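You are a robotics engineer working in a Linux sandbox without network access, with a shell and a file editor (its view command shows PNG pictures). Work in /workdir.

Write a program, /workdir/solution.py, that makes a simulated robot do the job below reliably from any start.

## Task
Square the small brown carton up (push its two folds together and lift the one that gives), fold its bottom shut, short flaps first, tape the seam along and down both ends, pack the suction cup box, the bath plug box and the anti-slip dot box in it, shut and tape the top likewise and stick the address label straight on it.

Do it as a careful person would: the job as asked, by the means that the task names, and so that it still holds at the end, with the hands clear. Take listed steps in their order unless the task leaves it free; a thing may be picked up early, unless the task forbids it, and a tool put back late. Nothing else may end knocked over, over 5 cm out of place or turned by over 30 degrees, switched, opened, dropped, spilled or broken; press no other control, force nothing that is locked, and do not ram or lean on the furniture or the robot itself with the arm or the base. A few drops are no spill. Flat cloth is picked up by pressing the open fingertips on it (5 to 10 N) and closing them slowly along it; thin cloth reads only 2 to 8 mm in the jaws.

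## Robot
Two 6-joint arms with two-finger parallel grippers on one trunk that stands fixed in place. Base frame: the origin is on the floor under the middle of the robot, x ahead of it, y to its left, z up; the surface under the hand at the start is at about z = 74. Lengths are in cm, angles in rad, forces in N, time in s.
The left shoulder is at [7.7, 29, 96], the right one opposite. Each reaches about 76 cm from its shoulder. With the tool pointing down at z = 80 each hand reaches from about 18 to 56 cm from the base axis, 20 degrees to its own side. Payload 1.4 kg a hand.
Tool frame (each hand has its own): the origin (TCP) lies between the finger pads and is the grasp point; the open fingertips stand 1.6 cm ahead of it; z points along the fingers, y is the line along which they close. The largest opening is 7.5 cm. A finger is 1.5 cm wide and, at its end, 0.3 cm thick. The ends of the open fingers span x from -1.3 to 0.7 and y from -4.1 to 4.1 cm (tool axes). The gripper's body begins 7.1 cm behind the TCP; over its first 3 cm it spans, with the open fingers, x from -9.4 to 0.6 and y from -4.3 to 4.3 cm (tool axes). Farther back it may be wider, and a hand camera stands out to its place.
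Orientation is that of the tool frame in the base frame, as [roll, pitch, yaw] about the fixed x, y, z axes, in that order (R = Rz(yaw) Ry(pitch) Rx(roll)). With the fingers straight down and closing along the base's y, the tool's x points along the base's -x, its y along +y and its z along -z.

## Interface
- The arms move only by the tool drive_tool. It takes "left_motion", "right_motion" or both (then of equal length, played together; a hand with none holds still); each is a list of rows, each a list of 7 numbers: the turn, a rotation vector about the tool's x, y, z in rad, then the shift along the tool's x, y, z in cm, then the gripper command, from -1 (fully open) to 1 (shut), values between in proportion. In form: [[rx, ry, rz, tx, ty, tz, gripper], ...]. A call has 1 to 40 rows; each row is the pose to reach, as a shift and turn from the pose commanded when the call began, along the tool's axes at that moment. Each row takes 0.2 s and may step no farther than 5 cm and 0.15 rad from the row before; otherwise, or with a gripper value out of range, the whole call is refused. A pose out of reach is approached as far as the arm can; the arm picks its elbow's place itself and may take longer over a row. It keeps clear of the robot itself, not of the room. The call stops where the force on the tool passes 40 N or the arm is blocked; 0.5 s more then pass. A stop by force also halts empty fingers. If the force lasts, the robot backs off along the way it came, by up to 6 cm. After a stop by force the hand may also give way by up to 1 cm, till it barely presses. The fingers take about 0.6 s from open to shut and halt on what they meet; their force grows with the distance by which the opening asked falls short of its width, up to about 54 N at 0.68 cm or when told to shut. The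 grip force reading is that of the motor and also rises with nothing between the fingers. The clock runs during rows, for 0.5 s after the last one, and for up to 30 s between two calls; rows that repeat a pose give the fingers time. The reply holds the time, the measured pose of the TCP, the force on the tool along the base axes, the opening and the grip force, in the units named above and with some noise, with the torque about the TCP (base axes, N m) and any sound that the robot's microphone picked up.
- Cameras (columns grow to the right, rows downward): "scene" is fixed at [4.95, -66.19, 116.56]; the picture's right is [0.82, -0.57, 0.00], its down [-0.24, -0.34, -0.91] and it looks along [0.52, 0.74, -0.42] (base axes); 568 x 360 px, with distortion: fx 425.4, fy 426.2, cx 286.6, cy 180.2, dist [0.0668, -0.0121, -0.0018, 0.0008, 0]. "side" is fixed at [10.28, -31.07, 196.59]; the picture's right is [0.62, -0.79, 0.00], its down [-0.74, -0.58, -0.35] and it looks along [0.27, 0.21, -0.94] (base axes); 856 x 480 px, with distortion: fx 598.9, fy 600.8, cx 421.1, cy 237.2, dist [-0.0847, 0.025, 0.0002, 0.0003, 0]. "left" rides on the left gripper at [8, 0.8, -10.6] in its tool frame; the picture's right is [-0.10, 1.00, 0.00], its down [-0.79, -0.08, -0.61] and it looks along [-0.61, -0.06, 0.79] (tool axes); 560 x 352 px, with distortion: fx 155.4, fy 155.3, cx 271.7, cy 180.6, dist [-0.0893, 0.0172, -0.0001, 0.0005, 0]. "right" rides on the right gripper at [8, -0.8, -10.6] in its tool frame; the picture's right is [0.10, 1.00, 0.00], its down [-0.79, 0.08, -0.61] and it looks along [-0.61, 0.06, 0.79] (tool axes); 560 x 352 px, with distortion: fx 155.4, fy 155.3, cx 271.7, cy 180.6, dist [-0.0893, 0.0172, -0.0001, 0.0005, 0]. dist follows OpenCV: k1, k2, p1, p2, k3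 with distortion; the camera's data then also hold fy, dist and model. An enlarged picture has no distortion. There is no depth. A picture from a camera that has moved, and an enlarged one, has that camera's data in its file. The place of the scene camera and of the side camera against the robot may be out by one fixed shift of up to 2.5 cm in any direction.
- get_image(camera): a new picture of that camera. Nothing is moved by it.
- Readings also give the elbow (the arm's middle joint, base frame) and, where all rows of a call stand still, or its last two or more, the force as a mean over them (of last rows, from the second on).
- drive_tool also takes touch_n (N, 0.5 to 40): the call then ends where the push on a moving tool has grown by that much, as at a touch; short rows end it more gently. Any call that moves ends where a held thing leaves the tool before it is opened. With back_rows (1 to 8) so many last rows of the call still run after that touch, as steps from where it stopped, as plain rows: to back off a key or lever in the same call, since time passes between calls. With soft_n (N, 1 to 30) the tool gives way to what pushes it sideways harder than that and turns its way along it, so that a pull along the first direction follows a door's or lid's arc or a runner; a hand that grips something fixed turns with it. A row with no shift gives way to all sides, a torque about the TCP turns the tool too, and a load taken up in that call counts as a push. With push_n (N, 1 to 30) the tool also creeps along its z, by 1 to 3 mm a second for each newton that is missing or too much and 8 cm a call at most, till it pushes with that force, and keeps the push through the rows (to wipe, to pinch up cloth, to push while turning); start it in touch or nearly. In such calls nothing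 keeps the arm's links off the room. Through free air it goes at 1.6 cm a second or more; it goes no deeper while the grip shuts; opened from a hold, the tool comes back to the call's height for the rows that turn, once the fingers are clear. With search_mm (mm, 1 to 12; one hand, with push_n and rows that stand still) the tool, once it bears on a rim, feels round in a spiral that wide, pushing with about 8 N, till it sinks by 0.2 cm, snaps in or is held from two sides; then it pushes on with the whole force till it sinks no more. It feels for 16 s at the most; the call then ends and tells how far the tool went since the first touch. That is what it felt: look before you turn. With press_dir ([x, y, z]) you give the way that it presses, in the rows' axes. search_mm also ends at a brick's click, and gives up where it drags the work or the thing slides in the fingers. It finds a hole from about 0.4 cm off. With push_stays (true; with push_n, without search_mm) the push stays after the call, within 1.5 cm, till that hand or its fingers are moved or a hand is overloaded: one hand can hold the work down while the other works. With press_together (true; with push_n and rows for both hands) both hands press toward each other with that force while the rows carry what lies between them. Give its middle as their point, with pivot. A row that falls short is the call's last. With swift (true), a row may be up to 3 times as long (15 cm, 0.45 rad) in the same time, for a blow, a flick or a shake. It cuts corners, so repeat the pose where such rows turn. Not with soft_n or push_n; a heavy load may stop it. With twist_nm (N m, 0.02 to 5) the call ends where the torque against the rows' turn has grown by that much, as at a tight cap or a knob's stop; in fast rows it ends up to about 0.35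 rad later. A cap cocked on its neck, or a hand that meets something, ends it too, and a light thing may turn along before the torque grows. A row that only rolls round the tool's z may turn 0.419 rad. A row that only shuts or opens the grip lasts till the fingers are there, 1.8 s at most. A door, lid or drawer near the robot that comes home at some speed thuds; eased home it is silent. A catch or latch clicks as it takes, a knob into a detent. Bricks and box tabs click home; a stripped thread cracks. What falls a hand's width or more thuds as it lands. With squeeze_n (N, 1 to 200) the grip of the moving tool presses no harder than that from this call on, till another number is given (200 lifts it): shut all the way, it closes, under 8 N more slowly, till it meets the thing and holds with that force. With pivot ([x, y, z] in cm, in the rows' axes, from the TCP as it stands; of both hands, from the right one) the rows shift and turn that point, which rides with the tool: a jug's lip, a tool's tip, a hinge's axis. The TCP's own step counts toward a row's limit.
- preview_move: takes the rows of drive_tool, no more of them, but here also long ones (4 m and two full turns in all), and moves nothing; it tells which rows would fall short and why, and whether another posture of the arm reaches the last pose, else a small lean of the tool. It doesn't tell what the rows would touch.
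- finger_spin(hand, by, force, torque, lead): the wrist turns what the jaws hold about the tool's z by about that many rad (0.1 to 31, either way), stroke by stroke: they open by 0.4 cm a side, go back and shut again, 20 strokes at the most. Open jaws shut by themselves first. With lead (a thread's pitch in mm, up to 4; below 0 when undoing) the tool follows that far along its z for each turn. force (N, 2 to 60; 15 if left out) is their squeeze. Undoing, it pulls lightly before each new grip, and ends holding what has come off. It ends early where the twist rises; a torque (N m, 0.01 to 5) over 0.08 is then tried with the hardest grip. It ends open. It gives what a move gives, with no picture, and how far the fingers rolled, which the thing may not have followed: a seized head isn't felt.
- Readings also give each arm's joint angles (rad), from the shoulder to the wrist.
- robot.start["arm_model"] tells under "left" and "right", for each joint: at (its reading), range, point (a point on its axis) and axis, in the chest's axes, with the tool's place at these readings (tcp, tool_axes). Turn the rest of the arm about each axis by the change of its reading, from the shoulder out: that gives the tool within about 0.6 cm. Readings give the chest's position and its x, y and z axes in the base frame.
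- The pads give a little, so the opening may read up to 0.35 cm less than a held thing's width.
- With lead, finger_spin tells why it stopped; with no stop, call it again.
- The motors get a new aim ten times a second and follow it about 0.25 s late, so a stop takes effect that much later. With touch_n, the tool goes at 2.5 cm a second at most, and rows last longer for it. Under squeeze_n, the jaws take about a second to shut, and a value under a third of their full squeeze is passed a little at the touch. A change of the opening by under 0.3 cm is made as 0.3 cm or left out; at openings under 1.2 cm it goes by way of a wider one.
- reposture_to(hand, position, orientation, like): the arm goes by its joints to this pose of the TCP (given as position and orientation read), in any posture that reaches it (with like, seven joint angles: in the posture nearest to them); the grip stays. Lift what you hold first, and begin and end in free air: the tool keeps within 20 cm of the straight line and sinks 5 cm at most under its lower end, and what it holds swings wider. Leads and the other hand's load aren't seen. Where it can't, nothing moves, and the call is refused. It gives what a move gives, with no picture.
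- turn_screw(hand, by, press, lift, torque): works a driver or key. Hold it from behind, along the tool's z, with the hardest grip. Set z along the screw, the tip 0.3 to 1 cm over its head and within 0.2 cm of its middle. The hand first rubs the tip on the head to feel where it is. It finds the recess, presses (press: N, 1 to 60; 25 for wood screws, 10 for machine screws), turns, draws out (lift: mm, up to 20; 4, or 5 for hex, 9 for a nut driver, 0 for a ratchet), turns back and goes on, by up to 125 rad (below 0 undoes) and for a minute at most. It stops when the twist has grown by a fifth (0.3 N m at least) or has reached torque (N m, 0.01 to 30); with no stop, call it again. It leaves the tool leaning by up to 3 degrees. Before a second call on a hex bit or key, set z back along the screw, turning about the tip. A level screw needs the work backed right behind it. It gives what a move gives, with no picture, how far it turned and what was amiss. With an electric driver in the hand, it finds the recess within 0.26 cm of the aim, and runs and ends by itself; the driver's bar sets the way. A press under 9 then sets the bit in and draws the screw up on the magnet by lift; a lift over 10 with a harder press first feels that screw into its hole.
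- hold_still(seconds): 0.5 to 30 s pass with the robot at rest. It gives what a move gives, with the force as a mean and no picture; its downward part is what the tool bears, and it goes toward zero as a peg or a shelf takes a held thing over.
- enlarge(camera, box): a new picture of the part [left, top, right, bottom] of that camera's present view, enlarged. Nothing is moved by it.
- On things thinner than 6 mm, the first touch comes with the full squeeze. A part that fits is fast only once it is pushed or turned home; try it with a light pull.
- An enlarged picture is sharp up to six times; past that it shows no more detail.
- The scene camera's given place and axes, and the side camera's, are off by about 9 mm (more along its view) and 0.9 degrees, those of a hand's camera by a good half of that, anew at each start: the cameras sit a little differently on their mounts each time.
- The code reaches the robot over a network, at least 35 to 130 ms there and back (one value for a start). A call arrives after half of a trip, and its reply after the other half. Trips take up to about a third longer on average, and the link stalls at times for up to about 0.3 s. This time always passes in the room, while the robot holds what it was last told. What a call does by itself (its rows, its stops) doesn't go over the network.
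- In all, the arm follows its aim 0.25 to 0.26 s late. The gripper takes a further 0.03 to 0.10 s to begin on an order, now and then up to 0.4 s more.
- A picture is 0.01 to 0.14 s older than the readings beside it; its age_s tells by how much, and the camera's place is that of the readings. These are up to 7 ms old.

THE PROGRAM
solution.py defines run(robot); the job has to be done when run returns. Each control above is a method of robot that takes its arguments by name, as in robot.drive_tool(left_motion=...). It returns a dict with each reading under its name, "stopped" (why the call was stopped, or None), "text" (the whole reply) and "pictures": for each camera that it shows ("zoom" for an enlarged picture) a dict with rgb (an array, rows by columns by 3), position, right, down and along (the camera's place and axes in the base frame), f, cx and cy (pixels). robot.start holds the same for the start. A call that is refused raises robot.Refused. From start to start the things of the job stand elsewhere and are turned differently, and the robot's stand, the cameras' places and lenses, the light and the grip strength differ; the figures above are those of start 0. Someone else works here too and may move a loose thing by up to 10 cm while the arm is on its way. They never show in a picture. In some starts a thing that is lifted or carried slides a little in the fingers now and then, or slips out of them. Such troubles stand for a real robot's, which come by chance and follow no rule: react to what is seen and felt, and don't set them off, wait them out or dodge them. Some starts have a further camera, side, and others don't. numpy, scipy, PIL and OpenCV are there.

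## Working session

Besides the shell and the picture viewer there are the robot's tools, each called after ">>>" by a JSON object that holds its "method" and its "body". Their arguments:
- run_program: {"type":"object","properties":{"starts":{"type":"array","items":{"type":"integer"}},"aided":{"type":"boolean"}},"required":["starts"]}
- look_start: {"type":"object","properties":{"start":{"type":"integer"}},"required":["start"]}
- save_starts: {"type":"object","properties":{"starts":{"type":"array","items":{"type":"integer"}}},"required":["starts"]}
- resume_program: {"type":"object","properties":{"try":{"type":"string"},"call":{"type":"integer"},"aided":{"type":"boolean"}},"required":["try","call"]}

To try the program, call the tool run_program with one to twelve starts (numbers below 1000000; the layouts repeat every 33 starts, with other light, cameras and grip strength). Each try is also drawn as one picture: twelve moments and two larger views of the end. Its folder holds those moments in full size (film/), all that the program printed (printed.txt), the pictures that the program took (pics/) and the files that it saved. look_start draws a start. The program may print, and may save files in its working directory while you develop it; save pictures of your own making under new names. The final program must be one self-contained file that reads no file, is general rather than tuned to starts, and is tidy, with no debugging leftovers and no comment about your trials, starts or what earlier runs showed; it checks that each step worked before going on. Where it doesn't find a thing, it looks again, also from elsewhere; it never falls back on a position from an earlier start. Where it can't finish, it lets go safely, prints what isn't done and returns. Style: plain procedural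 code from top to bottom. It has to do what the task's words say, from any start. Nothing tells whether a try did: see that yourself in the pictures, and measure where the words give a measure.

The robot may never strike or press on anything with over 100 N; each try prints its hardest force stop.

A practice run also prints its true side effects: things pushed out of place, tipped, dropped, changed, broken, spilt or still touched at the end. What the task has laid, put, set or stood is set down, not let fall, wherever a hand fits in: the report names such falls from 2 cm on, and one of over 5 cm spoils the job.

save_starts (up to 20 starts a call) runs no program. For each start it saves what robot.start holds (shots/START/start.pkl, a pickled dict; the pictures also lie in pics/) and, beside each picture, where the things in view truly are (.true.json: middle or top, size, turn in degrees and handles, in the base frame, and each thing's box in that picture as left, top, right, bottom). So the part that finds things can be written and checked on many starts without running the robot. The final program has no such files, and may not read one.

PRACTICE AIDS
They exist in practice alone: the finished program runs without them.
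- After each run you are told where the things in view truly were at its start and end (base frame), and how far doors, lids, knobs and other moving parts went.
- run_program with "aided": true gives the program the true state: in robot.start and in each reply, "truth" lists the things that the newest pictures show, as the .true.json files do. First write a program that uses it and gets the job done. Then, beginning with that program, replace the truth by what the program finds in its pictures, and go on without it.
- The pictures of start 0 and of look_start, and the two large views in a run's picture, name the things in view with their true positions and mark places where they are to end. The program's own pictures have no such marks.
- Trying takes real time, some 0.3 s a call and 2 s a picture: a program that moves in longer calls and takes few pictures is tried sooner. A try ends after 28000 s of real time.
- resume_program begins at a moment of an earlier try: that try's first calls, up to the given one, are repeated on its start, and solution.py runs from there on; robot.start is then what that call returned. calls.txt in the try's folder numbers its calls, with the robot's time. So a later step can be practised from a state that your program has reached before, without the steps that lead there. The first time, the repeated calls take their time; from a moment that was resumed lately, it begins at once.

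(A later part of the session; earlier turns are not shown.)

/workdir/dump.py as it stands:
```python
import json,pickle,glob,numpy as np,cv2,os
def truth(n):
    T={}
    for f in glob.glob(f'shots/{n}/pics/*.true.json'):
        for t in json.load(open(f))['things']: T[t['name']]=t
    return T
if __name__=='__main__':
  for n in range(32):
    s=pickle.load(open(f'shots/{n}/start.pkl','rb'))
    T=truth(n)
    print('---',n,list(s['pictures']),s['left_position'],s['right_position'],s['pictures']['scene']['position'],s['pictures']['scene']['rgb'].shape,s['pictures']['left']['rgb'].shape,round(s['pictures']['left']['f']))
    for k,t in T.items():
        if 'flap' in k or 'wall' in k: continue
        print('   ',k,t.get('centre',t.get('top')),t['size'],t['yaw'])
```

View /workdir/v/side0.png

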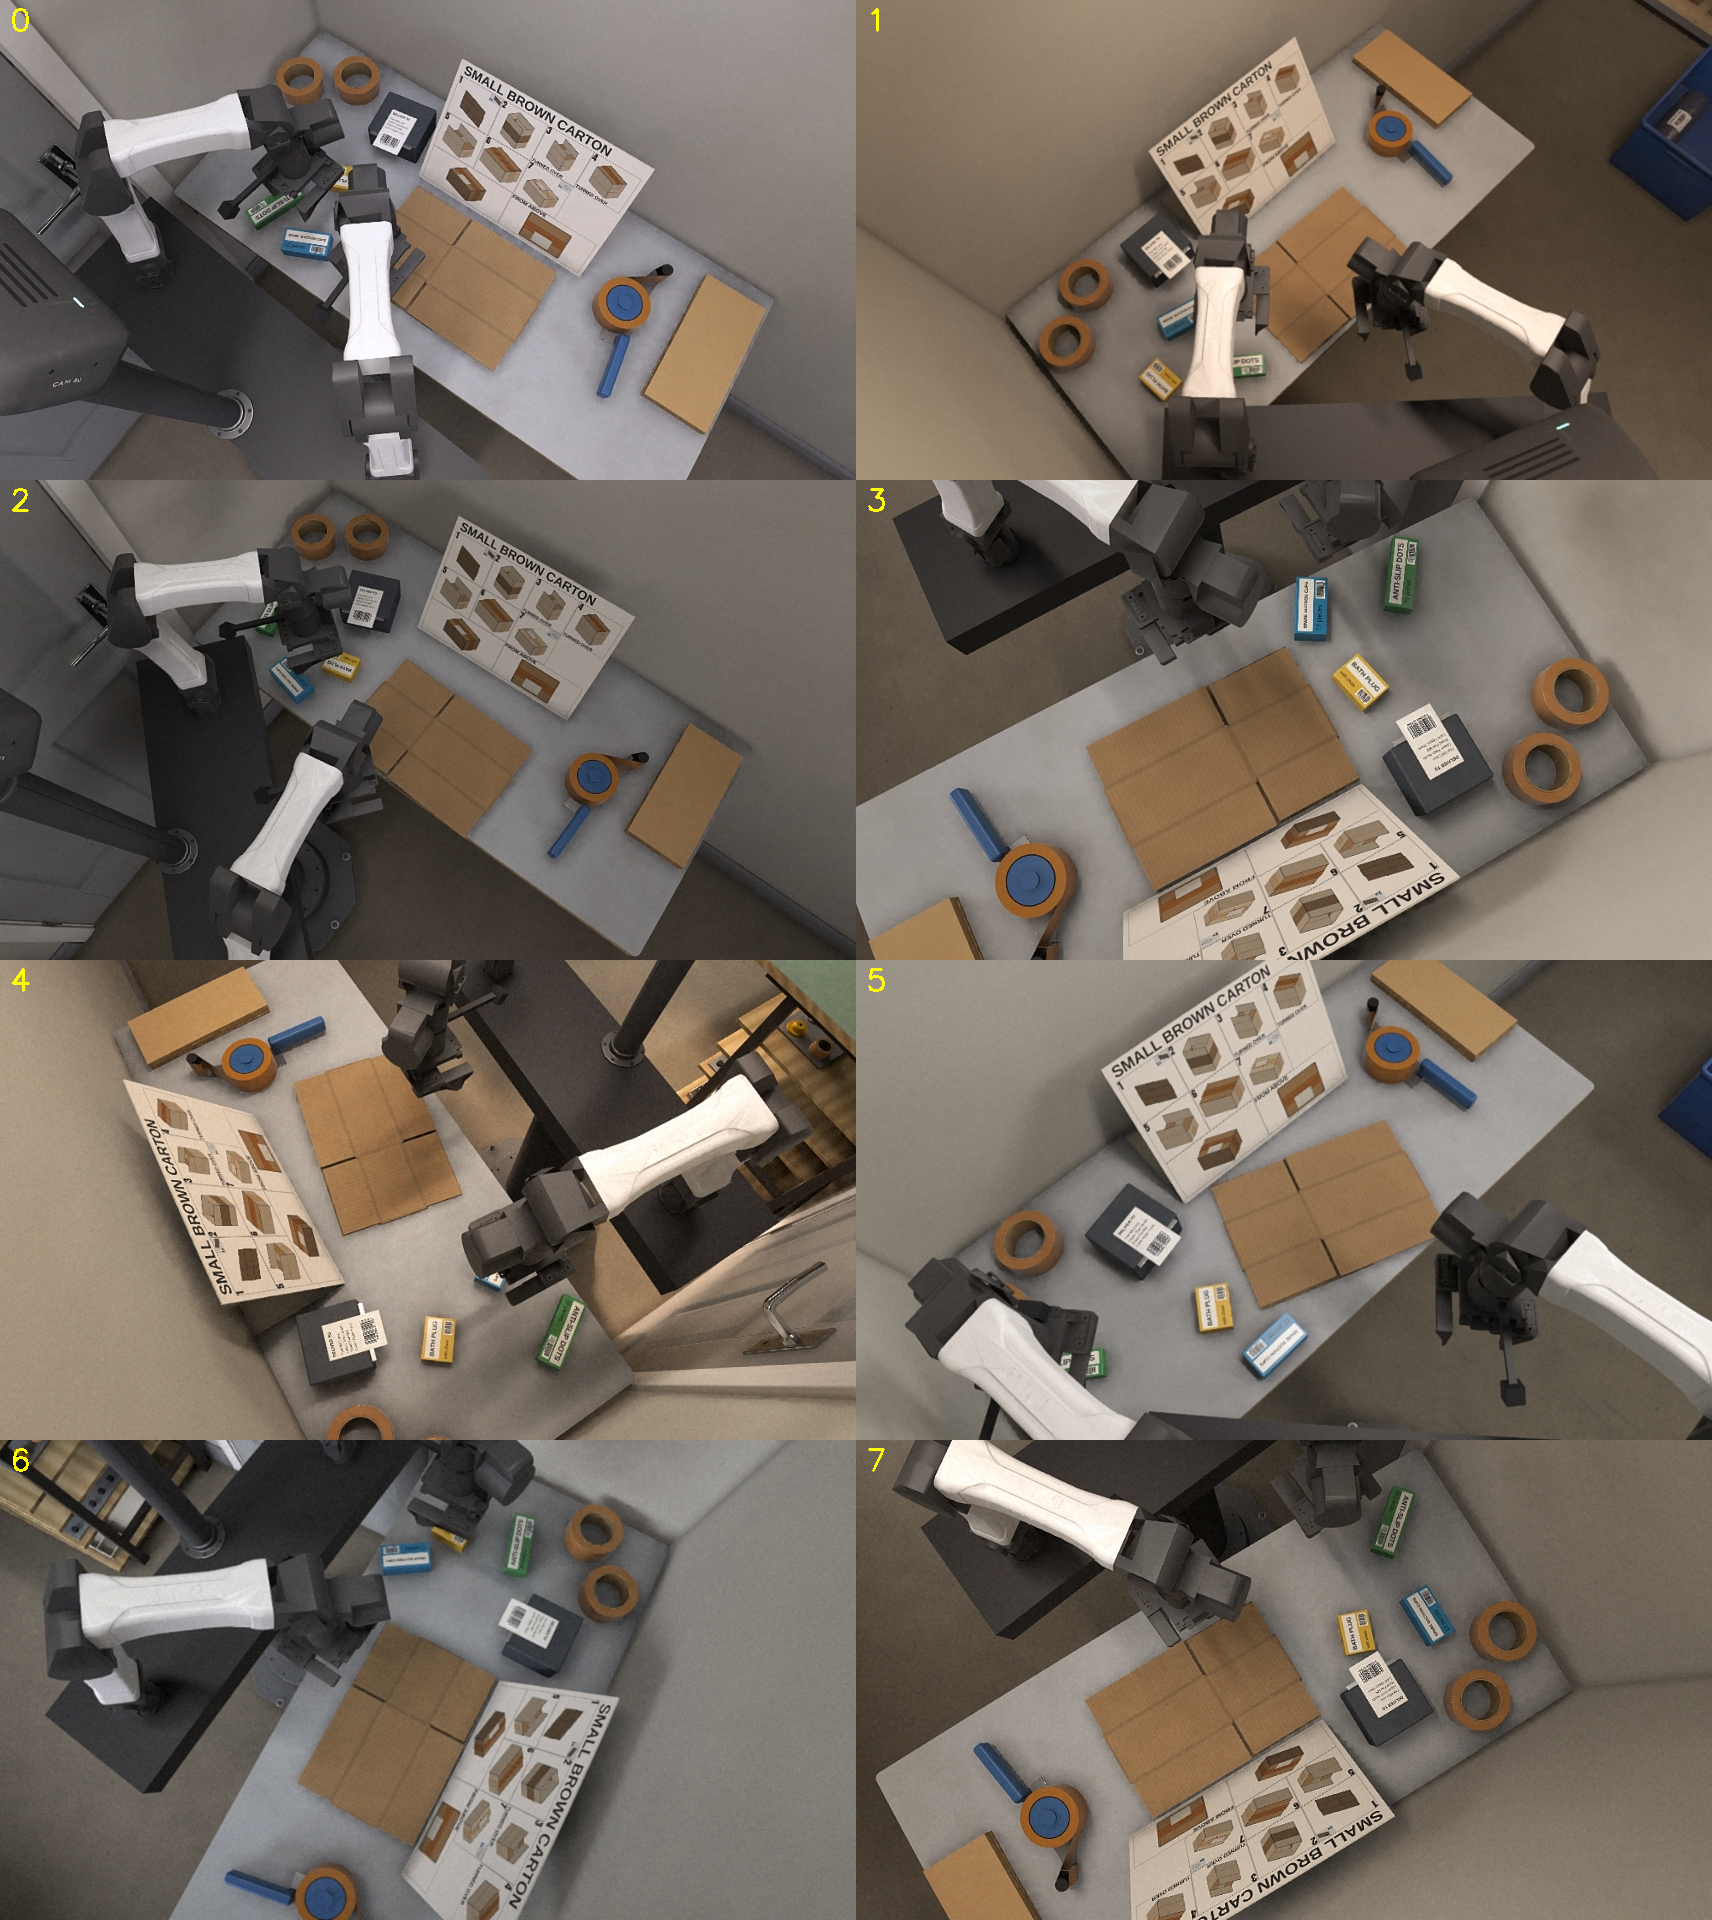

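```bash
cd /workdir; python3 -c "
from dump import *
names={}
for n in range(32):
    s=pickle.load(open(f'shots/{n}/start.pkl','rb'))
    T=truth(n)
    for k,t in T.items(): names.setdefault(k,[]).append((n,t))
    g=lambda k:(T[k].get('centre',T[k].get('top'))[:2],T[k]['yaw']) if k in T else None
    print(n,'side' in s['pictures'],s['left_position'][:2],s['right_position'][:2],'C',g('small brown carton inside'),'L',g('address label'),s['pictures']['scene']['position'].round())
for k,v in names.items(): print(k,len(v),v[0])
" | cut -c1-330
```

```text
0 True [30.33, 13.67] [26.26, -7.08] C ([39.8, -7.0], -87.0) L ([60.8, 14.3], -78.0) [  5. -66. 117.]
1 True [27.37, 28.81] [27.19, 0.39] C ([39.5, 13.2], -50.0) L ([49.9, 45.3], -48.0) [ 39.  -9. 169.]
2 True [27.31, 28.43] [27.21, 0.53] C ([43.4, 14.8], -54.0) L ([44.2, 45.6], -30.0) [ 44. -60. 107.]
3 True [30.76, 13.41] [31.88, -10.0] C ([46.9, -8.0], -91.0) L ([64.6, 13.1], -91.0) [ 10. -71. 111.]
4 True [36.61, 26.34] [32.57, -8.07] C ([42.9, -4.2], -99.0) L ([67.3, 22.6], -103.0) [ -2. -61. 104.]
5 True [15.74, 53.76] [27.25, 0.33] C ([47.0, 23.1], -63.0) L ([44.4, 48.9], -30.0) [ 38. -60. 107.]
6 True [32.02, 23.32] [27.02, -3.32] C ([40.8, -1.4], -83.0) L ([55.5, 21.9], -83.0) [ -4. -99. 118.]
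7 True [31.05, 12.33] [30.7, -12.89] C ([43.3, -15.8], -96.0) L ([62.8, 3.6], -96.0) [-36. -82. 136.]
8 True [36.38, 16.51] [32.3, -8.76] C ([43.2, -6.5], -93.0) L ([61.8, 13.9], -93.0) [ -1. -62. 121.]
9 True [30.44, 25.41] [26.97, -4.81] C ([47.8, 0.1], -100.0) L ([71.2, 27.9], -86.0) [ 18.   2. 205.]
10 True [36.51, 22.93] [32.4, -8.29] C ([45.0, -5.4], -79.0) L ([67.3, 17.4], -116.0) [  3. -65. 110.]
11 True [29.42, 41.34] [32.63, -22.06] C ([36.2, -15.4], -151.0) L ([64.3, -14.4], -137.0) [ -3. -84. 107.]
12 True [30.93, 12.46] [30.49, -13.75] C ([32.3, -11.2], -78.0) L ([47.5, 18.5], -77.0) [  13. -115.  119.]
13 True [30.67, 13.97] [29.97, -14.79] C ([32.5, -13.9], -102.0) L ([64.0, 6.4], -78.0) [ 65. -16. 173.]
14 True [26.71, 5.07] [35.5, -25.16] C ([35.8, -17.1], -86.0) L ([66.2, 3.2], -96.0) [ -13. -107.  133.]
15 True [31.66, 24.13] [27.19, -4.06] C ([39.0, -6.1], -90.0) L ([60.2, 20.3], -99.0) [ 55.   4. 174.]
16 True [25.89, 30.05] [27.17, 0.77] C ([34.2, 2.2], -97.0) L ([56.3, 23.4], -72.0) [ 54.   6. 175.]
17 True [31.26, 11.5] [34.52, -19.18] C ([35.8, -13.4], -87.0) L ([62.2, 10.0], -92.0) [   3. -115.  111.]
18 True [31.93, 28.22] [27.17, -1.37] C ([44.1, 0.6], -83.0) L ([58.8, 23.9], -83.0) [  5. -63. 109.]
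19 True [33.23, 22.28] [26.18, -7.14] C ([36.7, -8.9], -95.0) L ([55.8, 11.0], -95.0) [ 63.  17. 170.]
20 True [30.22, 14.78] [31.98, -9.26] C ([44.1, -11.5], -85.0) L ([76.7, 9.1], -112.0) [  2. -71. 108.]
21 True [30.81, 25.44] [26.49, -6.22] C ([34.8, -3.5], -81.0) L ([58.8, 20.6], -90.0) [   3. -101.  133.]
22 True [33.95, 20.04] [25.37, -9.83] C ([45.1, -8.6], -94.0) L ([63.7, 11.8], -94.0) [ -2. -67. 104.]
23 True [25.84, 37.86] [27.25, 0.17] C ([41.6, 9.1], -32.0) L ([37.2, 40.0], -47.0) [ 89. -83. 123.]
24 True [30.99, 12.48] [31.66, -10.72] C ([37.0, -11.1], -86.0) L ([67.7, 9.5], -104.0) [  -2. -104.  132.]
25 True [31.9, 22.34] [27.09, -4.61] C ([36.5, -4.2], -99.0) L ([58.9, 16.1], -96.0) [ 59.   5. 171.]
26 True [32.22, 9.85] [34.35, -19.27] C ([34.1, -14.6], -96.0) L ([50.3, 17.5], -94.0) [ -2.  21. 199.]
27 True [33.91, 20.73] [31.94, -10.12] C ([33.4, -7.9], -75.0) L ([56.5, 19.2], -105.0) [  4. -70. 117.]
28 True [32.22, 8.04] [35.64, -16.84] C ([42.0, -16.1], -76.0) L ([60.2, 8.3], -57.0) [ -2. -74. 111.]
29 True [31.58, 10.59] [31.55, -23.7] C ([30.6, -12.4], -157.0) L ([61.6, -12.2], -139.0) [  2. -77. 122.]
30 True [30.06, 15.14] [29.91, -13.98] C ([45.5, -9.9], -96.0) L ([68.2, 12.9], -55.0) [-14. -93. 130.]
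31 True [34.34, 20.04] [30.47, -13.66] C ([38.6, -7.8], -95.0) L ([70.6, 5.2], -79.0) [ 58. -16. 173.]
suction cup box 32 (0, {'name': 'suction cup box', 'centre': [30.2, 14.2, 75.8], 'size': [10.0, 5.2, 3.6], 'yaw': -61.0, 'tilt': 0, 'foot_top_z': [74.0, 77.6], 'box': [257, 78, 313, 133]})
small brown carton inside 32 (0, {'name': 'small brown carton inside', 'top': [39.8, -7.0, 81.8], 'size': [20.8, 13.8], 'yaw': -87.0})
bath plug box 32 (0, {'name': 'bath plug box', 'centre': [47.3, 17.1, 75.5], 'size': [7.5, 5.5, 3.0], 'yaw': 116.0, 'tilt': 0, 'foot_top_z': [74.0, 77.0], 'box': [283, 155, 315, 185]})
anti-slip dot box 32 (0, {'name': 'anti-slip dot box', 'centre': [32.8, 26.1, 75.3], 'size': [13.0, 4.5, 2.6], 'yaw': 164.0, 'tilt': 0, 'foot_top_z': [74.0, 76.6], 'box': [317, 76, 369, 145]})
address label 32 (0, {'name': 'address label', 'centre': [60.8, 14.3, 81.5], 'size': [6.0, 10.0, 0.0], 'yaw': -78.0, 'tilt': 0, 'foot_top_z': [81.4, 81.6], 'box': [278, 206, 305, 229]})
small brown carton left bottom flap 32 (0, {'name': 'small brown carton left bottom flap', 'centre': [35.6, -3.7, 74.8], 'handles': [[32.7, -6.3, 74.9]], 'moves': 'turns', 'axis': [0.05, -1.0, 0.03], 'pivot': [39.4, -3.6, 74.8], 'now': 0.0, 'shut_open': [90.0, 0.0], 'box': [180, 117, 245, 155]})
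small brown carton front bottom flap 32 (0, {'name': 'small brown carton front bottom flap', 'centre': [35.4, -7.3, 74.2], 'handles': [[32.2, -3.8, 74.2]], 'moves': 'turns', 'axis': [-0.05, 1.0, 0.0], 'pivot': [39.2, -7.1, 74.2], 'now': 0.0, 'shut_open': [90.0, 0.0], 'box': [157, 115, 245, 154]})
small brown carton back bottom flap 32 (0, {'name': 'small brown carton back bottom flap', 'centre': [36.1, -22.2, 75.1], 'handles': [[33.3, -25.9, 75.1]], 'moves': 'turns', 'axis': [0.05, -1.0, 0.0], 'pivot': [39.9, -22.1, 75.1], 'now': 0.0, 'shut_open': [90.0, 0.0], 'box': [112, 126, 192, 165]})
small brown carton left wall 32 (0, {'name': 'small brown carton left wall', 'centre': [44.1, -3.3, 74.8], 'moves': 'turns', 'axis': [-1.0, -0.05, 0.0], 'pivot': [44.4, -10.8, 74.9], 'now': 2.0, 'shut_open': [90.0, 0.0], 'box': [193, 146, 256, 182]})
small brown carton right bottom flap 25 (0, {'name': 'small brown carton right bottom flap', 'centre': [36.6, -25.7, 74.4], 'handles': [[33.5, -23.5, 74.4]], 'moves': 'turns', 'axis': [-0.05, 1.0, -0.03], 'pivot': [40.4, -25.5, 74.4], 'now': -0.0, 'shut_open': [90.0, 0.0]})
small brown carton back wall 32 (0, {'name': 'small brown carton back wall', 'centre': [44.9, -21.8, 75.1], 'moves': 'turns', 'axis': [-1.0, -0.05, 0.0], 'pivot': [45.5, -32.8, 74.9], 'now': 178.0, 'shut_open': [90.0, 0.0], 'box': [130, 153, 209, 189]})
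small brown carton right wall 24 (0, {'name': 'small brown carton right wall', 'centre': [45.1, -25.3, 74.4], 'moves': 'turns', 'axis': [-1.0, -0.05, 0.0], 'pivot': [44.8, -17.8, 74.3], 'now': 2.0, 'shut_open': [90.0, 0.0]})
small brown carton left top flap 31 (0, {'name': 'small brown carton left top flap', 'centre': [52.6, -2.9, 74.8], 'handles': [[55.5, -2.8, 74.8]], 'moves': 'turns', 'axis': [-0.05, 1.0, -0.03], 'pivot': [48.7, -3.1, 74.8], 'now': 0.0, 'shut_open': [90.0, 0.0], 'box': [209, 175, 260, 196]})
small brown carton front top flap 31 (0, {'name': 'small brown carton front top flap', 'centre': [53.1, -6.4, 74.2], 'handles': [[56.1, -6.3, 74.2]], 'moves': 'turns', 'axis': [0.05, -1.0, 0.0], 'pivot': [49.3, -6.6, 74.2], 'now': 0.0, 'shut_open': [90.0, 0.0]})
small brown carton back top flap 27 (0, {'name': 'small brown carton back top flap', 'centre': [53.8, -21.4, 75.1], 'handles': [[56.8, -21.3, 75.1]], 'moves': 'turns', 'axis': [-0.05, 1.0, 0.0], 'pivot': [50.0, -21.6, 75.1], 'now': 0.0, 'shut_open': [90.0, 0.0], 'box': [151, 183, 212, 205]})
label feeder 16 (0, {'name': 'label feeder', 'centre': [64.1, 15.0, 77.7], 'size': [12.0, 11.8, 7.5], 'yaw': -78.0, 'tilt': 0, 'foot_top_z': [74.0, 81.5], 'box': [272, 195, 316, 236]})
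small brown carton right top flap 5 (3, {'name': 'small brown carton right top flap', 'centre': [59.4, -26.8, 74.4], 'handles': [[62.4, -26.9, 74.4]], 'moves': 'turns', 'axis': [-0.02, -1.0, 0.03], 'pivot': [55.6, -26.7, 74.4], 'now': -0.0, 'shut_open': [90.0, 0.0]})
small brown carton 13 (4, {'name': 'small brown carton', 'centre': [47.3, -4.9, 74.2], 'size': [22.0, 10.1, 0.4], 'yaw': -99.0, 'tilt': 0, 'foot_top_z': [74.0, 74.3]})
spare tape roll 2 (5, {'name': 'spare tape roll', 'centre': [43.1, 71.2, 76.4], 'size': [11.0, 11.0, 4.8], 'yaw': -134.0, 'tilt': 0, 'foot_top_z': [74.0, 78.8], 'box': [334, 181, 365, 206]})
door lever 7 (7, {'name': 'door lever', 'centre': [17.4, 46.2, 102.1], 'handles': [[13.5, 38.8, 102.2]], 'moves': 'turns', 'axis': [-0.11, -0.99, 0.0], 'pivot': [21.1, 43.8, 102.0], 'now': -0.0, 'shut_open': [0.0, 40.0]})
door 1 (11, {'name': 'door', 'centre': [34.7, 64.3, 99.9], 'handles': [[48.7, 39.6, 97.8]], 'moves': 'turns', 'axis': [0.0, 0.0, -1.0], 'pivot': [4.8, 89.8, 100.0], 'now': 0.0, 'shut_open': [0.0, 100.0], 'box': [252, -169, 831, 529]})
leaflet 4 (13, {'name': 'leaflet', 'centre': [67.0, -23.5, 87.3], 'size': [42.0, 19.3, 26.5], 'yaw': -95.0, 'tilt': 0, 'foot_top_z': [74.0, 100.5], 'box': [85, 195, 241, 302]})
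```

View /workdir/v/side1.png

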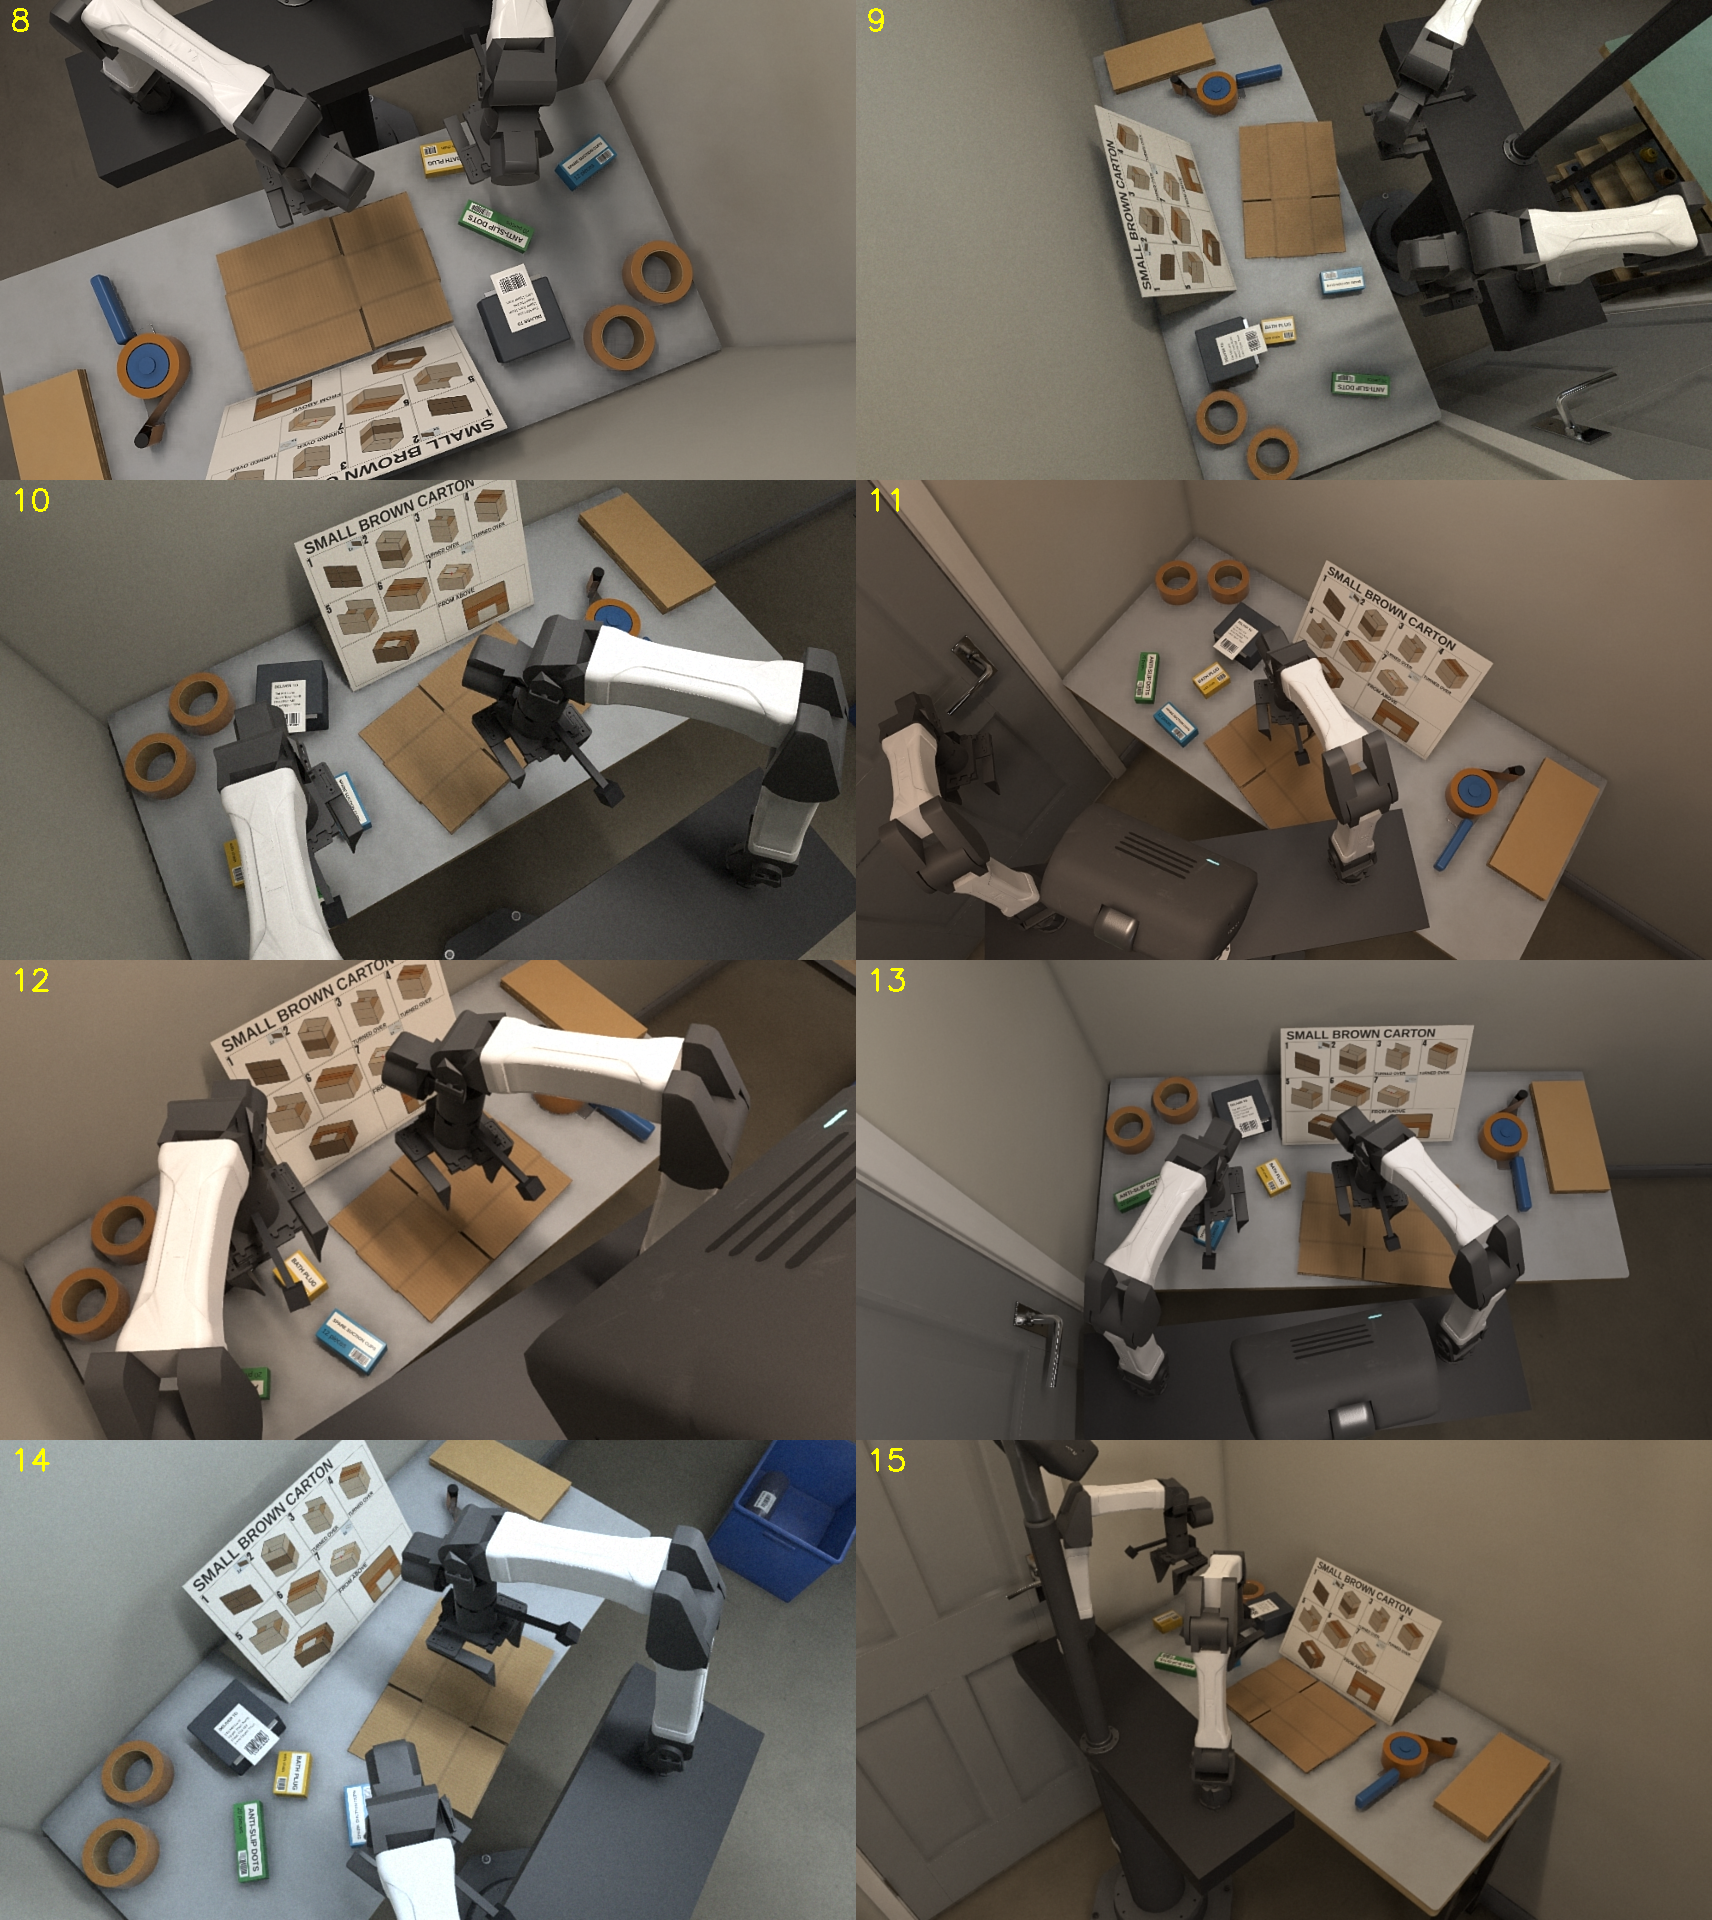

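View /workdir/v/side3.png

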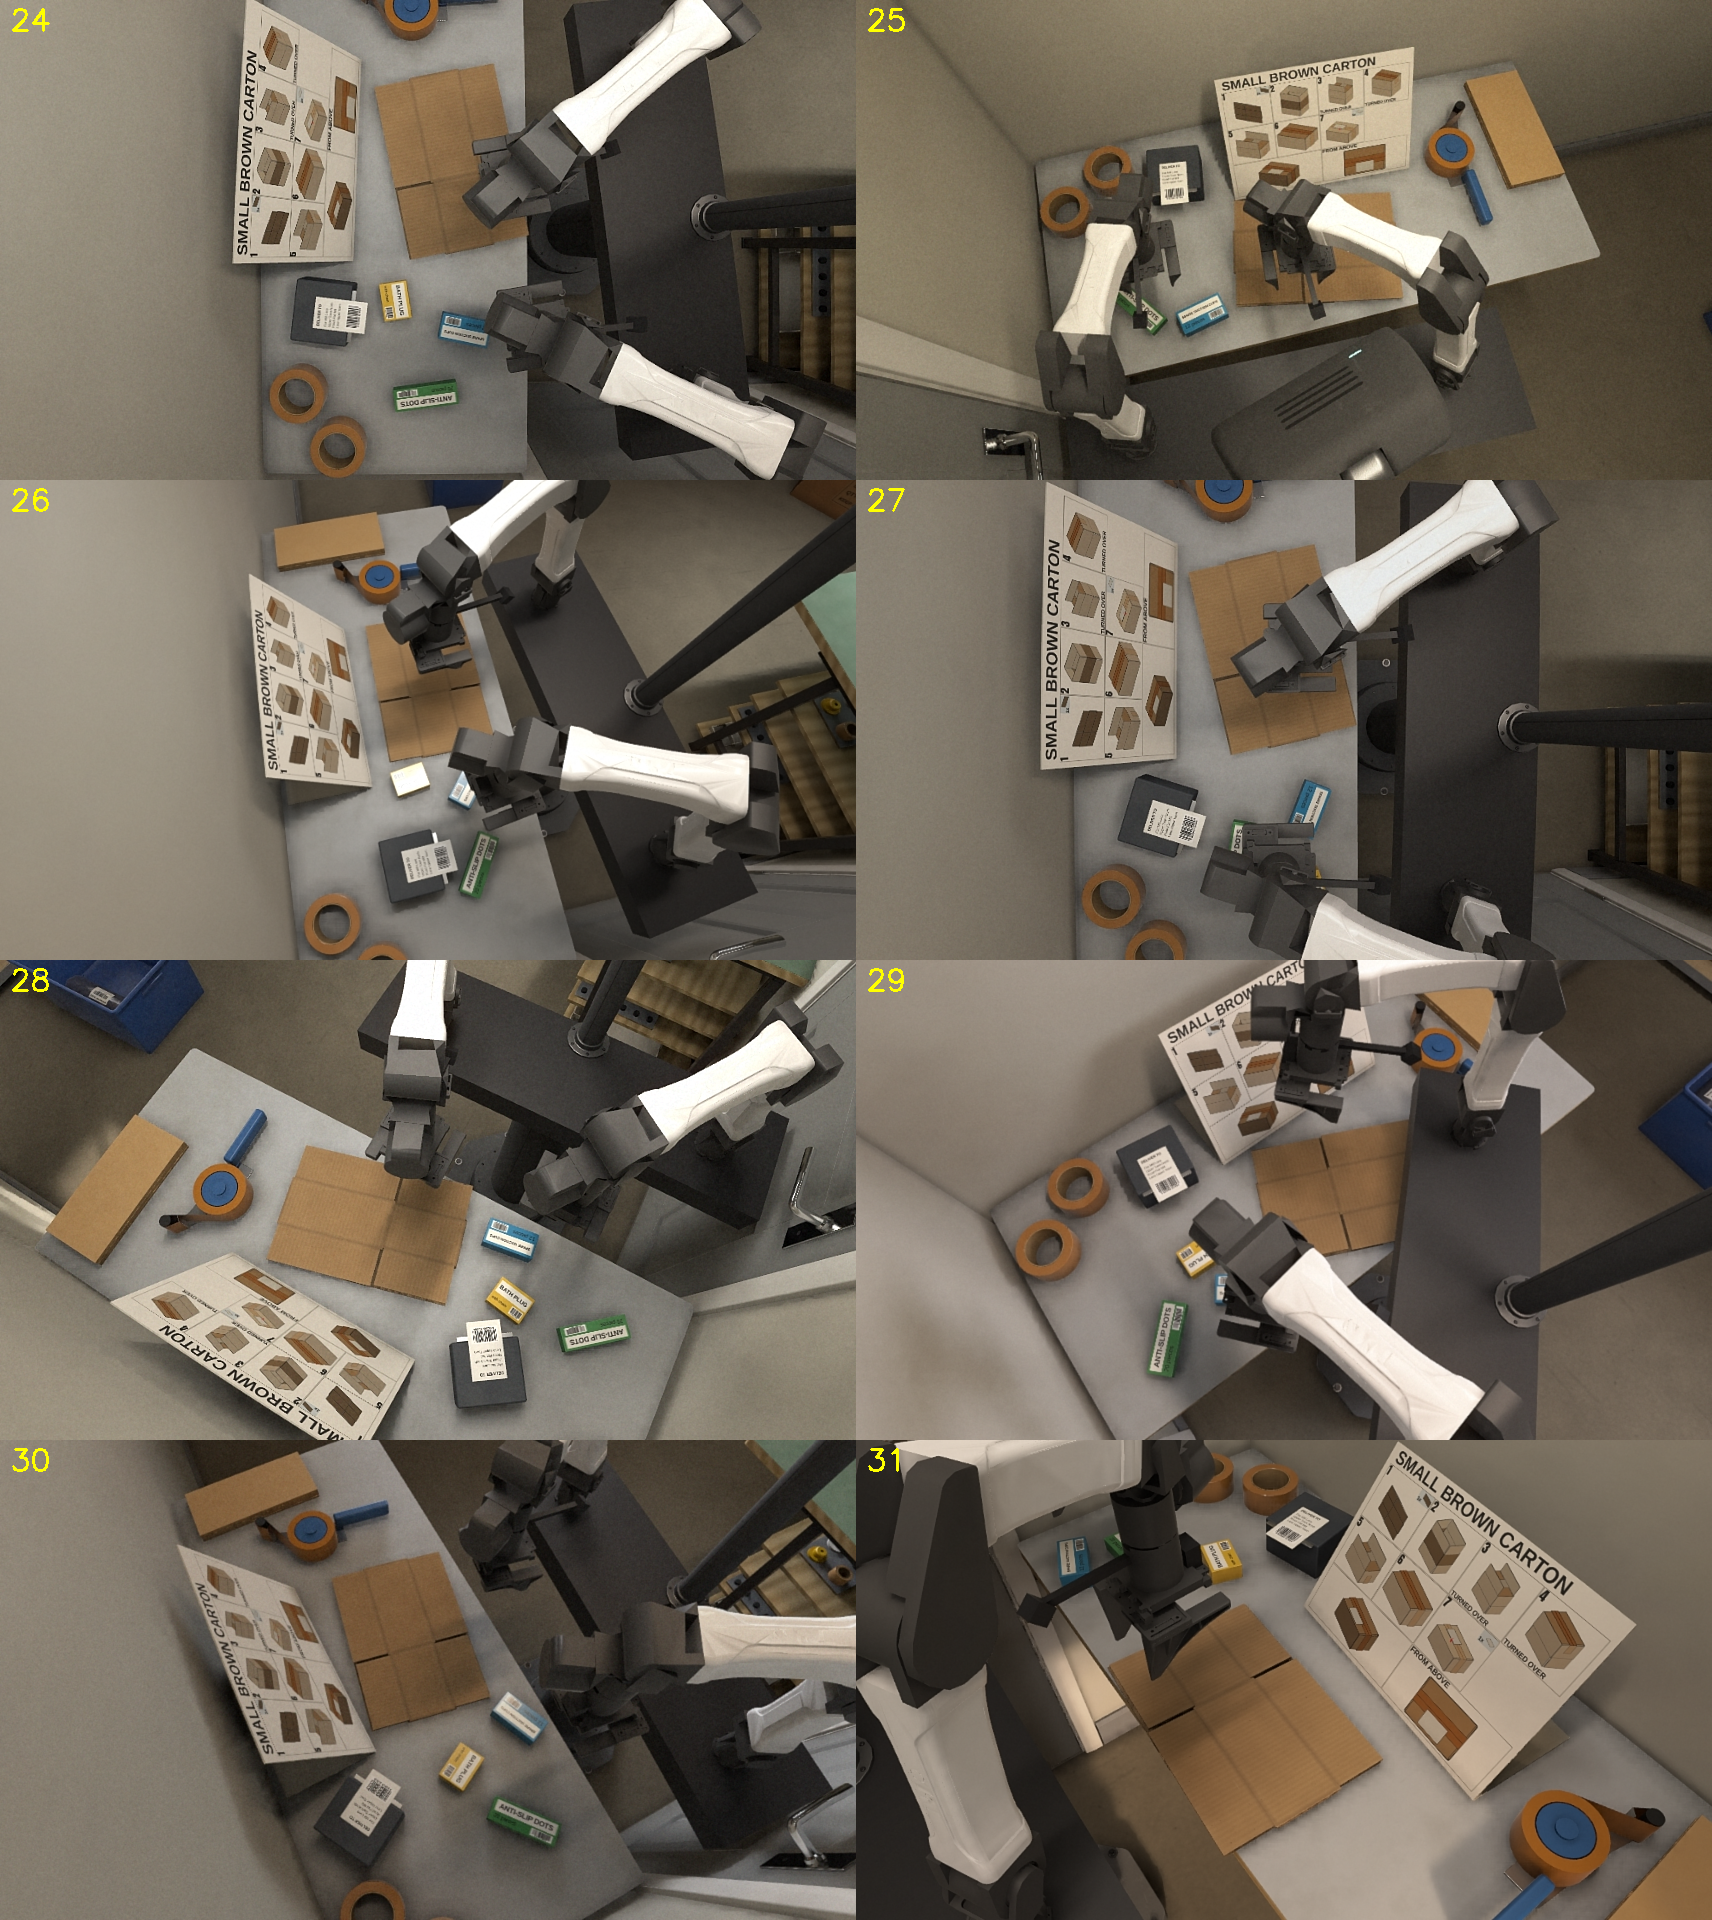

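```bash
cd /workdir; cat > solution.py <<'E'
import numpy as np, cv2, json
def run(robot):
    print(json.dumps(robot.start.get('truth'),indent=0)[:200])
    for i,(cam,box) in enumerate([('side',[410,50,660,280]),('side',[570,250,690,410]),('side',[360,85,445,170]),('scene',[300,60,560,280]),('scene',[468,250,568,360]),('scene',[255,120,335,190]),('scene',[190,180,440,335]),('side',[380,180,565,380]),('side',[610,255,690,325])]):
        r=robot.enlarge(camera=cam,box=box)
        print(r['text'])
        print({k:(v if k!='rgb' else v.shape) for k,v in r['pictures']['zoom'].items()})
    print(dir(robot))
    r=robot.preview_move(left_motion=[[0,0,0,0,0,15,-1]])
    print(r)
E
```

```text
(no output)
```

>>> {"method": "run_program", "body": {"starts": [0], "aided": true}}

```text
start 0: the program ran to its end; ended at 2 s after 10 calls; force stops 0; side effects: none; picture: runs/003_start0/film.png
truly, at the start (base frame, cm): suction cup box middle [30.2, 14.2, 75.8], turned -61.0 degrees; small brown carton inside top [39.8, -7.0, 81.8], turned -87.0 degrees; bath plug box middle [47.3, 17.1, 75.5], turned 116.0 degrees; anti-slip dot box middle [32.8, 26.1, 75.3], turned 164.0 degrees; address label middle [60.8, 14.3, 81.5], turned -78.0 degrees; small brown carton left bottom flap middle [35.6, -3.7, 74.8], turned to 0.0 degrees (shut 90.0, open 0.0); small brown carton front bottom flap middle [35.4, -7.3, 74.2], turned to 0.0 degrees (shut 90.0, open 0.0); small brown carton back bottom flap middle [36.1, -22.2, 75.1], turned to 0.0 degrees (shut 90.0, open 0.0); small brown carton left wall middle [44.1, -3.3, 74.8], turned to 2.0 degrees (shut 90.0, open 0.0); small brown carton right bottom flap middle [36.6, -25.7, 74.4], turned to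 -0.0 degrees (shut 90.0, open 0.0); small brown carton back wall middle [44.9, -21.8, 75.1], turned to 178.0 degrees (shut 90.0, open 0.0); small brown carton right wall middle [45.1, -25.3, 74.4], turned to 2.0 degrees (shut 90.0, open 0.0); small brown carton left top flap middle [52.6, -2.9, 74.8], turned to 0.0 degrees (shut 90.0, open 0.0); small brown carton front top flap middle [53.1, -6.4, 74.2], turned to 0.0 degrees (shut 90.0, open 0.0); small brown carton back top flap middle [53.8, -21.4, 75.1], turned to 0.0 degrees (shut 90.0, open 0.0); label feeder middle [64.1, 15.0, 77.7], turned -78.0 degrees
truly, at the end (base frame, cm): suction cup box middle [30.2, 14.2, 75.8], turned -61.0 degrees; small brown carton inside top [39.8, -7.0, 81.8], turned -87.0 degrees; bath plug box middle [47.3, 17.1, 75.5], turned 116.0 degrees; anti-slip dot box middle [32.8, 26.1, 75.3], turned 164.0 degrees; address label middle [60.8, 14.3, 81.5], turned -78.0 degrees; small brown carton left bottom flap middle [35.6, -3.7, 74.8], turned to 0.0 degrees (shut 90.0, open 0.0); small brown carton front bottom flap middle [35.4, -7.3, 74.2], turned to 0.0 degrees (shut 90.0, open 0.0); small brown carton back bottom flap middle [36.1, -22.2, 75.1], turned to 0.0 degrees (shut 90.0, open 0.0); small brown carton left wall middle [44.1, -3.3, 74.8], turned to 2.0 degrees (shut 90.0, open 0.0); small brown carton right bottom flap middle [36.6, -25.7, 74.4], turned to -0.0 degrees (shut 90.0, open 0.0); small brown carton back wall middle [44.9, -21.8, 75.1], turned to 178.0 degrees (shut 90.0, open 0.0); small brown carton right wall middle [45.1, -25.3, 74.4], turned to 2.0 degrees (shut 90.0, open 0.0); small brown carton left top flap middle [52.6, -2.9, 74.8], turned to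 0.0 degrees (shut 90.0, open 0.0); small brown carton front top flap middle [53.1, -6.4, 74.2], turned to 0.0 degrees (shut 90.0, open 0.0); small brown carton back top flap middle [53.8, -21.4, 75.1], turned to 0.0 degrees (shut 90.0, open 0.0); label feeder middle [64.1, 15.0, 77.7], turned -78.0 degrees
truly, parts that move: small brown carton left bottom flap turns from 90 (shut) to 0 (open) degrees: 0 at the start, 0 to 0 on the way, 0 at the end; small brown carton front bottom flap turns from 90 (shut) to 0 (open) degrees: 0 at the start, 0 to 0 on the way, 0 at the end; small brown carton back bottom flap turns from 90 (shut) to 0 (open) degrees: 0 at the start, 0 to 0 on the way, 0 at the end; small brown carton left wall turns from 90 (shut) to 0 (open) degrees: 2 at the start, 2 to 2 on the way, 2 at the end; small brown carton right bottom flap turns from 90 (shut) to 0 (open) degrees: -0 at the start, -0 to -0 on the way, -0 at the end; small brown carton back wall turns from 90 (shut) to 0 (open) degrees: 178 at the start, 178 to 178 on the way, 178 at the end; small brown carton right wall turns from 90 (shut) to 0 (open) degrees: 2 at the start, 2 to 2 on the way, 2 at the end; small brown carton left top flap turns from 90 (shut) to 0 (open) degrees: 0 at the start, 0 to 0 on the way, 0 at the end
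13.0, 4.5, 2.6], 'yaw': 164.0, 'tilt': 0, 'foot_top_z': [74.0, 76.6]}, {'name': 'address label', 'centre': [60.8, 14.3, 81.5], 'size': [6.0, 10.0, 0.0], 'yaw': -78.0, 'tilt': 0, 'foot_top_z': [81.4, 81.6]}, {'name': 'small brown carton left bottom flap', 'centre': [35.6, -3.7, 74.8], 'handles': [[32.7, -6.3, 74.9]], 'moves': 'turns', 'axis': [0.05, -1.0, 0.03], 'pivot': [39.4, -3.6, 74.8], 'now': 0.0, 'shut_open': [90.0, 0.0]}, {'name': 'small brown carton front bottom flap', 'centre': [35.4, -7.3, 74.2], 'handles': [[32.2, -3.8, 74.2]], 'moves': 'turns', 'axis': [-0.05, 1.0, 0.0], 'pivot': [39.2, -7.1, 74.2], 'now': 0.0, 'shut_open': [90.0, 0.0]}, {'name': 'small brown carton back bottom flap', 'centre': [36.1, -22.2, 75.1], 'handles': [[33.3, -25.9, 75.1]], 'moves': 'turns', 'axis': [0.05, -1.0, 0.0], 'pivot': [39.9, -22.1, 75.1], 'now': 0.0, 'shut_open': [90.0, 0.0]}, {'name': 'small brown carton left wall', 'centre': [44.1, -3.3, 74.8], 'moves': 'turns', 'axis': [-1.0, -0.05, 0.0], 'pivot': [44.4, -10.8, 74.9], 'now': 2.0, 'shut_open': [90.0, 0.0]}, {'name': 'small brown carton right bottom flap', 'centre': [36.6, -25.7, 74.4], 'handles': [[33.5, -23.5, 74.4]], 'moves': 'turns', 'axis': [-0.05, 1.0, -0.03], 'pivot': [40.4, -25.5, 74.4], 'now': -0.0, 'shut_open': [90.0, 0.0]}, {'name': 'small brown carton back wall', 'centre': [44.9, -21.8, 75.1], 'moves': 'turns', 'axis': [-1.0, -0.05, 0.0], 'pivot': [45.5, -32.8, 74.9], 'now': 178.0, 'shut_open': [90.0, 0.0]}, {'name': 'small brown carton right wall', 'centre': [45.1, -25.3, 74.4], 'moves': 'turns', 'axis': [-1.0, -0.05, 0.0], 'pivot': [44.8, -17.8, 74.3], 'now': 2.0, 'shut_open': [90.0, 0.0]}, {'name': 'small brown carton left top flap', 'centre': [52.6, -2.9, 74.8], 'handles': [[55.5, -2.8, 74.8]], 'moves': 'turns',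 'axis': [-0.05, 1.0, -0.03], 'pivot': [48.7, -3.1, 74.8], 'now': 0.0, 'shut_open': [90.0, 0.0]}, {'name': 'small brown carton front top flap', 'centre': [53.1, -6.4, 74.2], 'handles': [[56.1, -6.3, 74.2]], 'moves': 'turns', 'axis': [0.05, -1.0, 0.0], 'pivot': [49.3, -6.6, 74.2], 'now': 0.0, 'shut_open': [90.0, 0.0]}, {'name': 'small brown carton back top flap', 'centre': [53.8, -21.4, 75.1], 'handles': [[56.8, -21.3, 75.1]], 'moves': 'turns', 'axis': [-0.05, 1.0, 0.0], 'pivot': [50.0, -21.6, 75.1], 'now': 0.0, 'shut_open': [90.0, 0.0]}, {'name': 'label feeder', 'centre': [64.1, 15.0, 77.7], 'size': [12.0, 11.8, 7.5], 'yaw': -78.0, 'tilt': 0, 'foot_top_z': [74.0, 81.5]}], 'pictures': {}}
```

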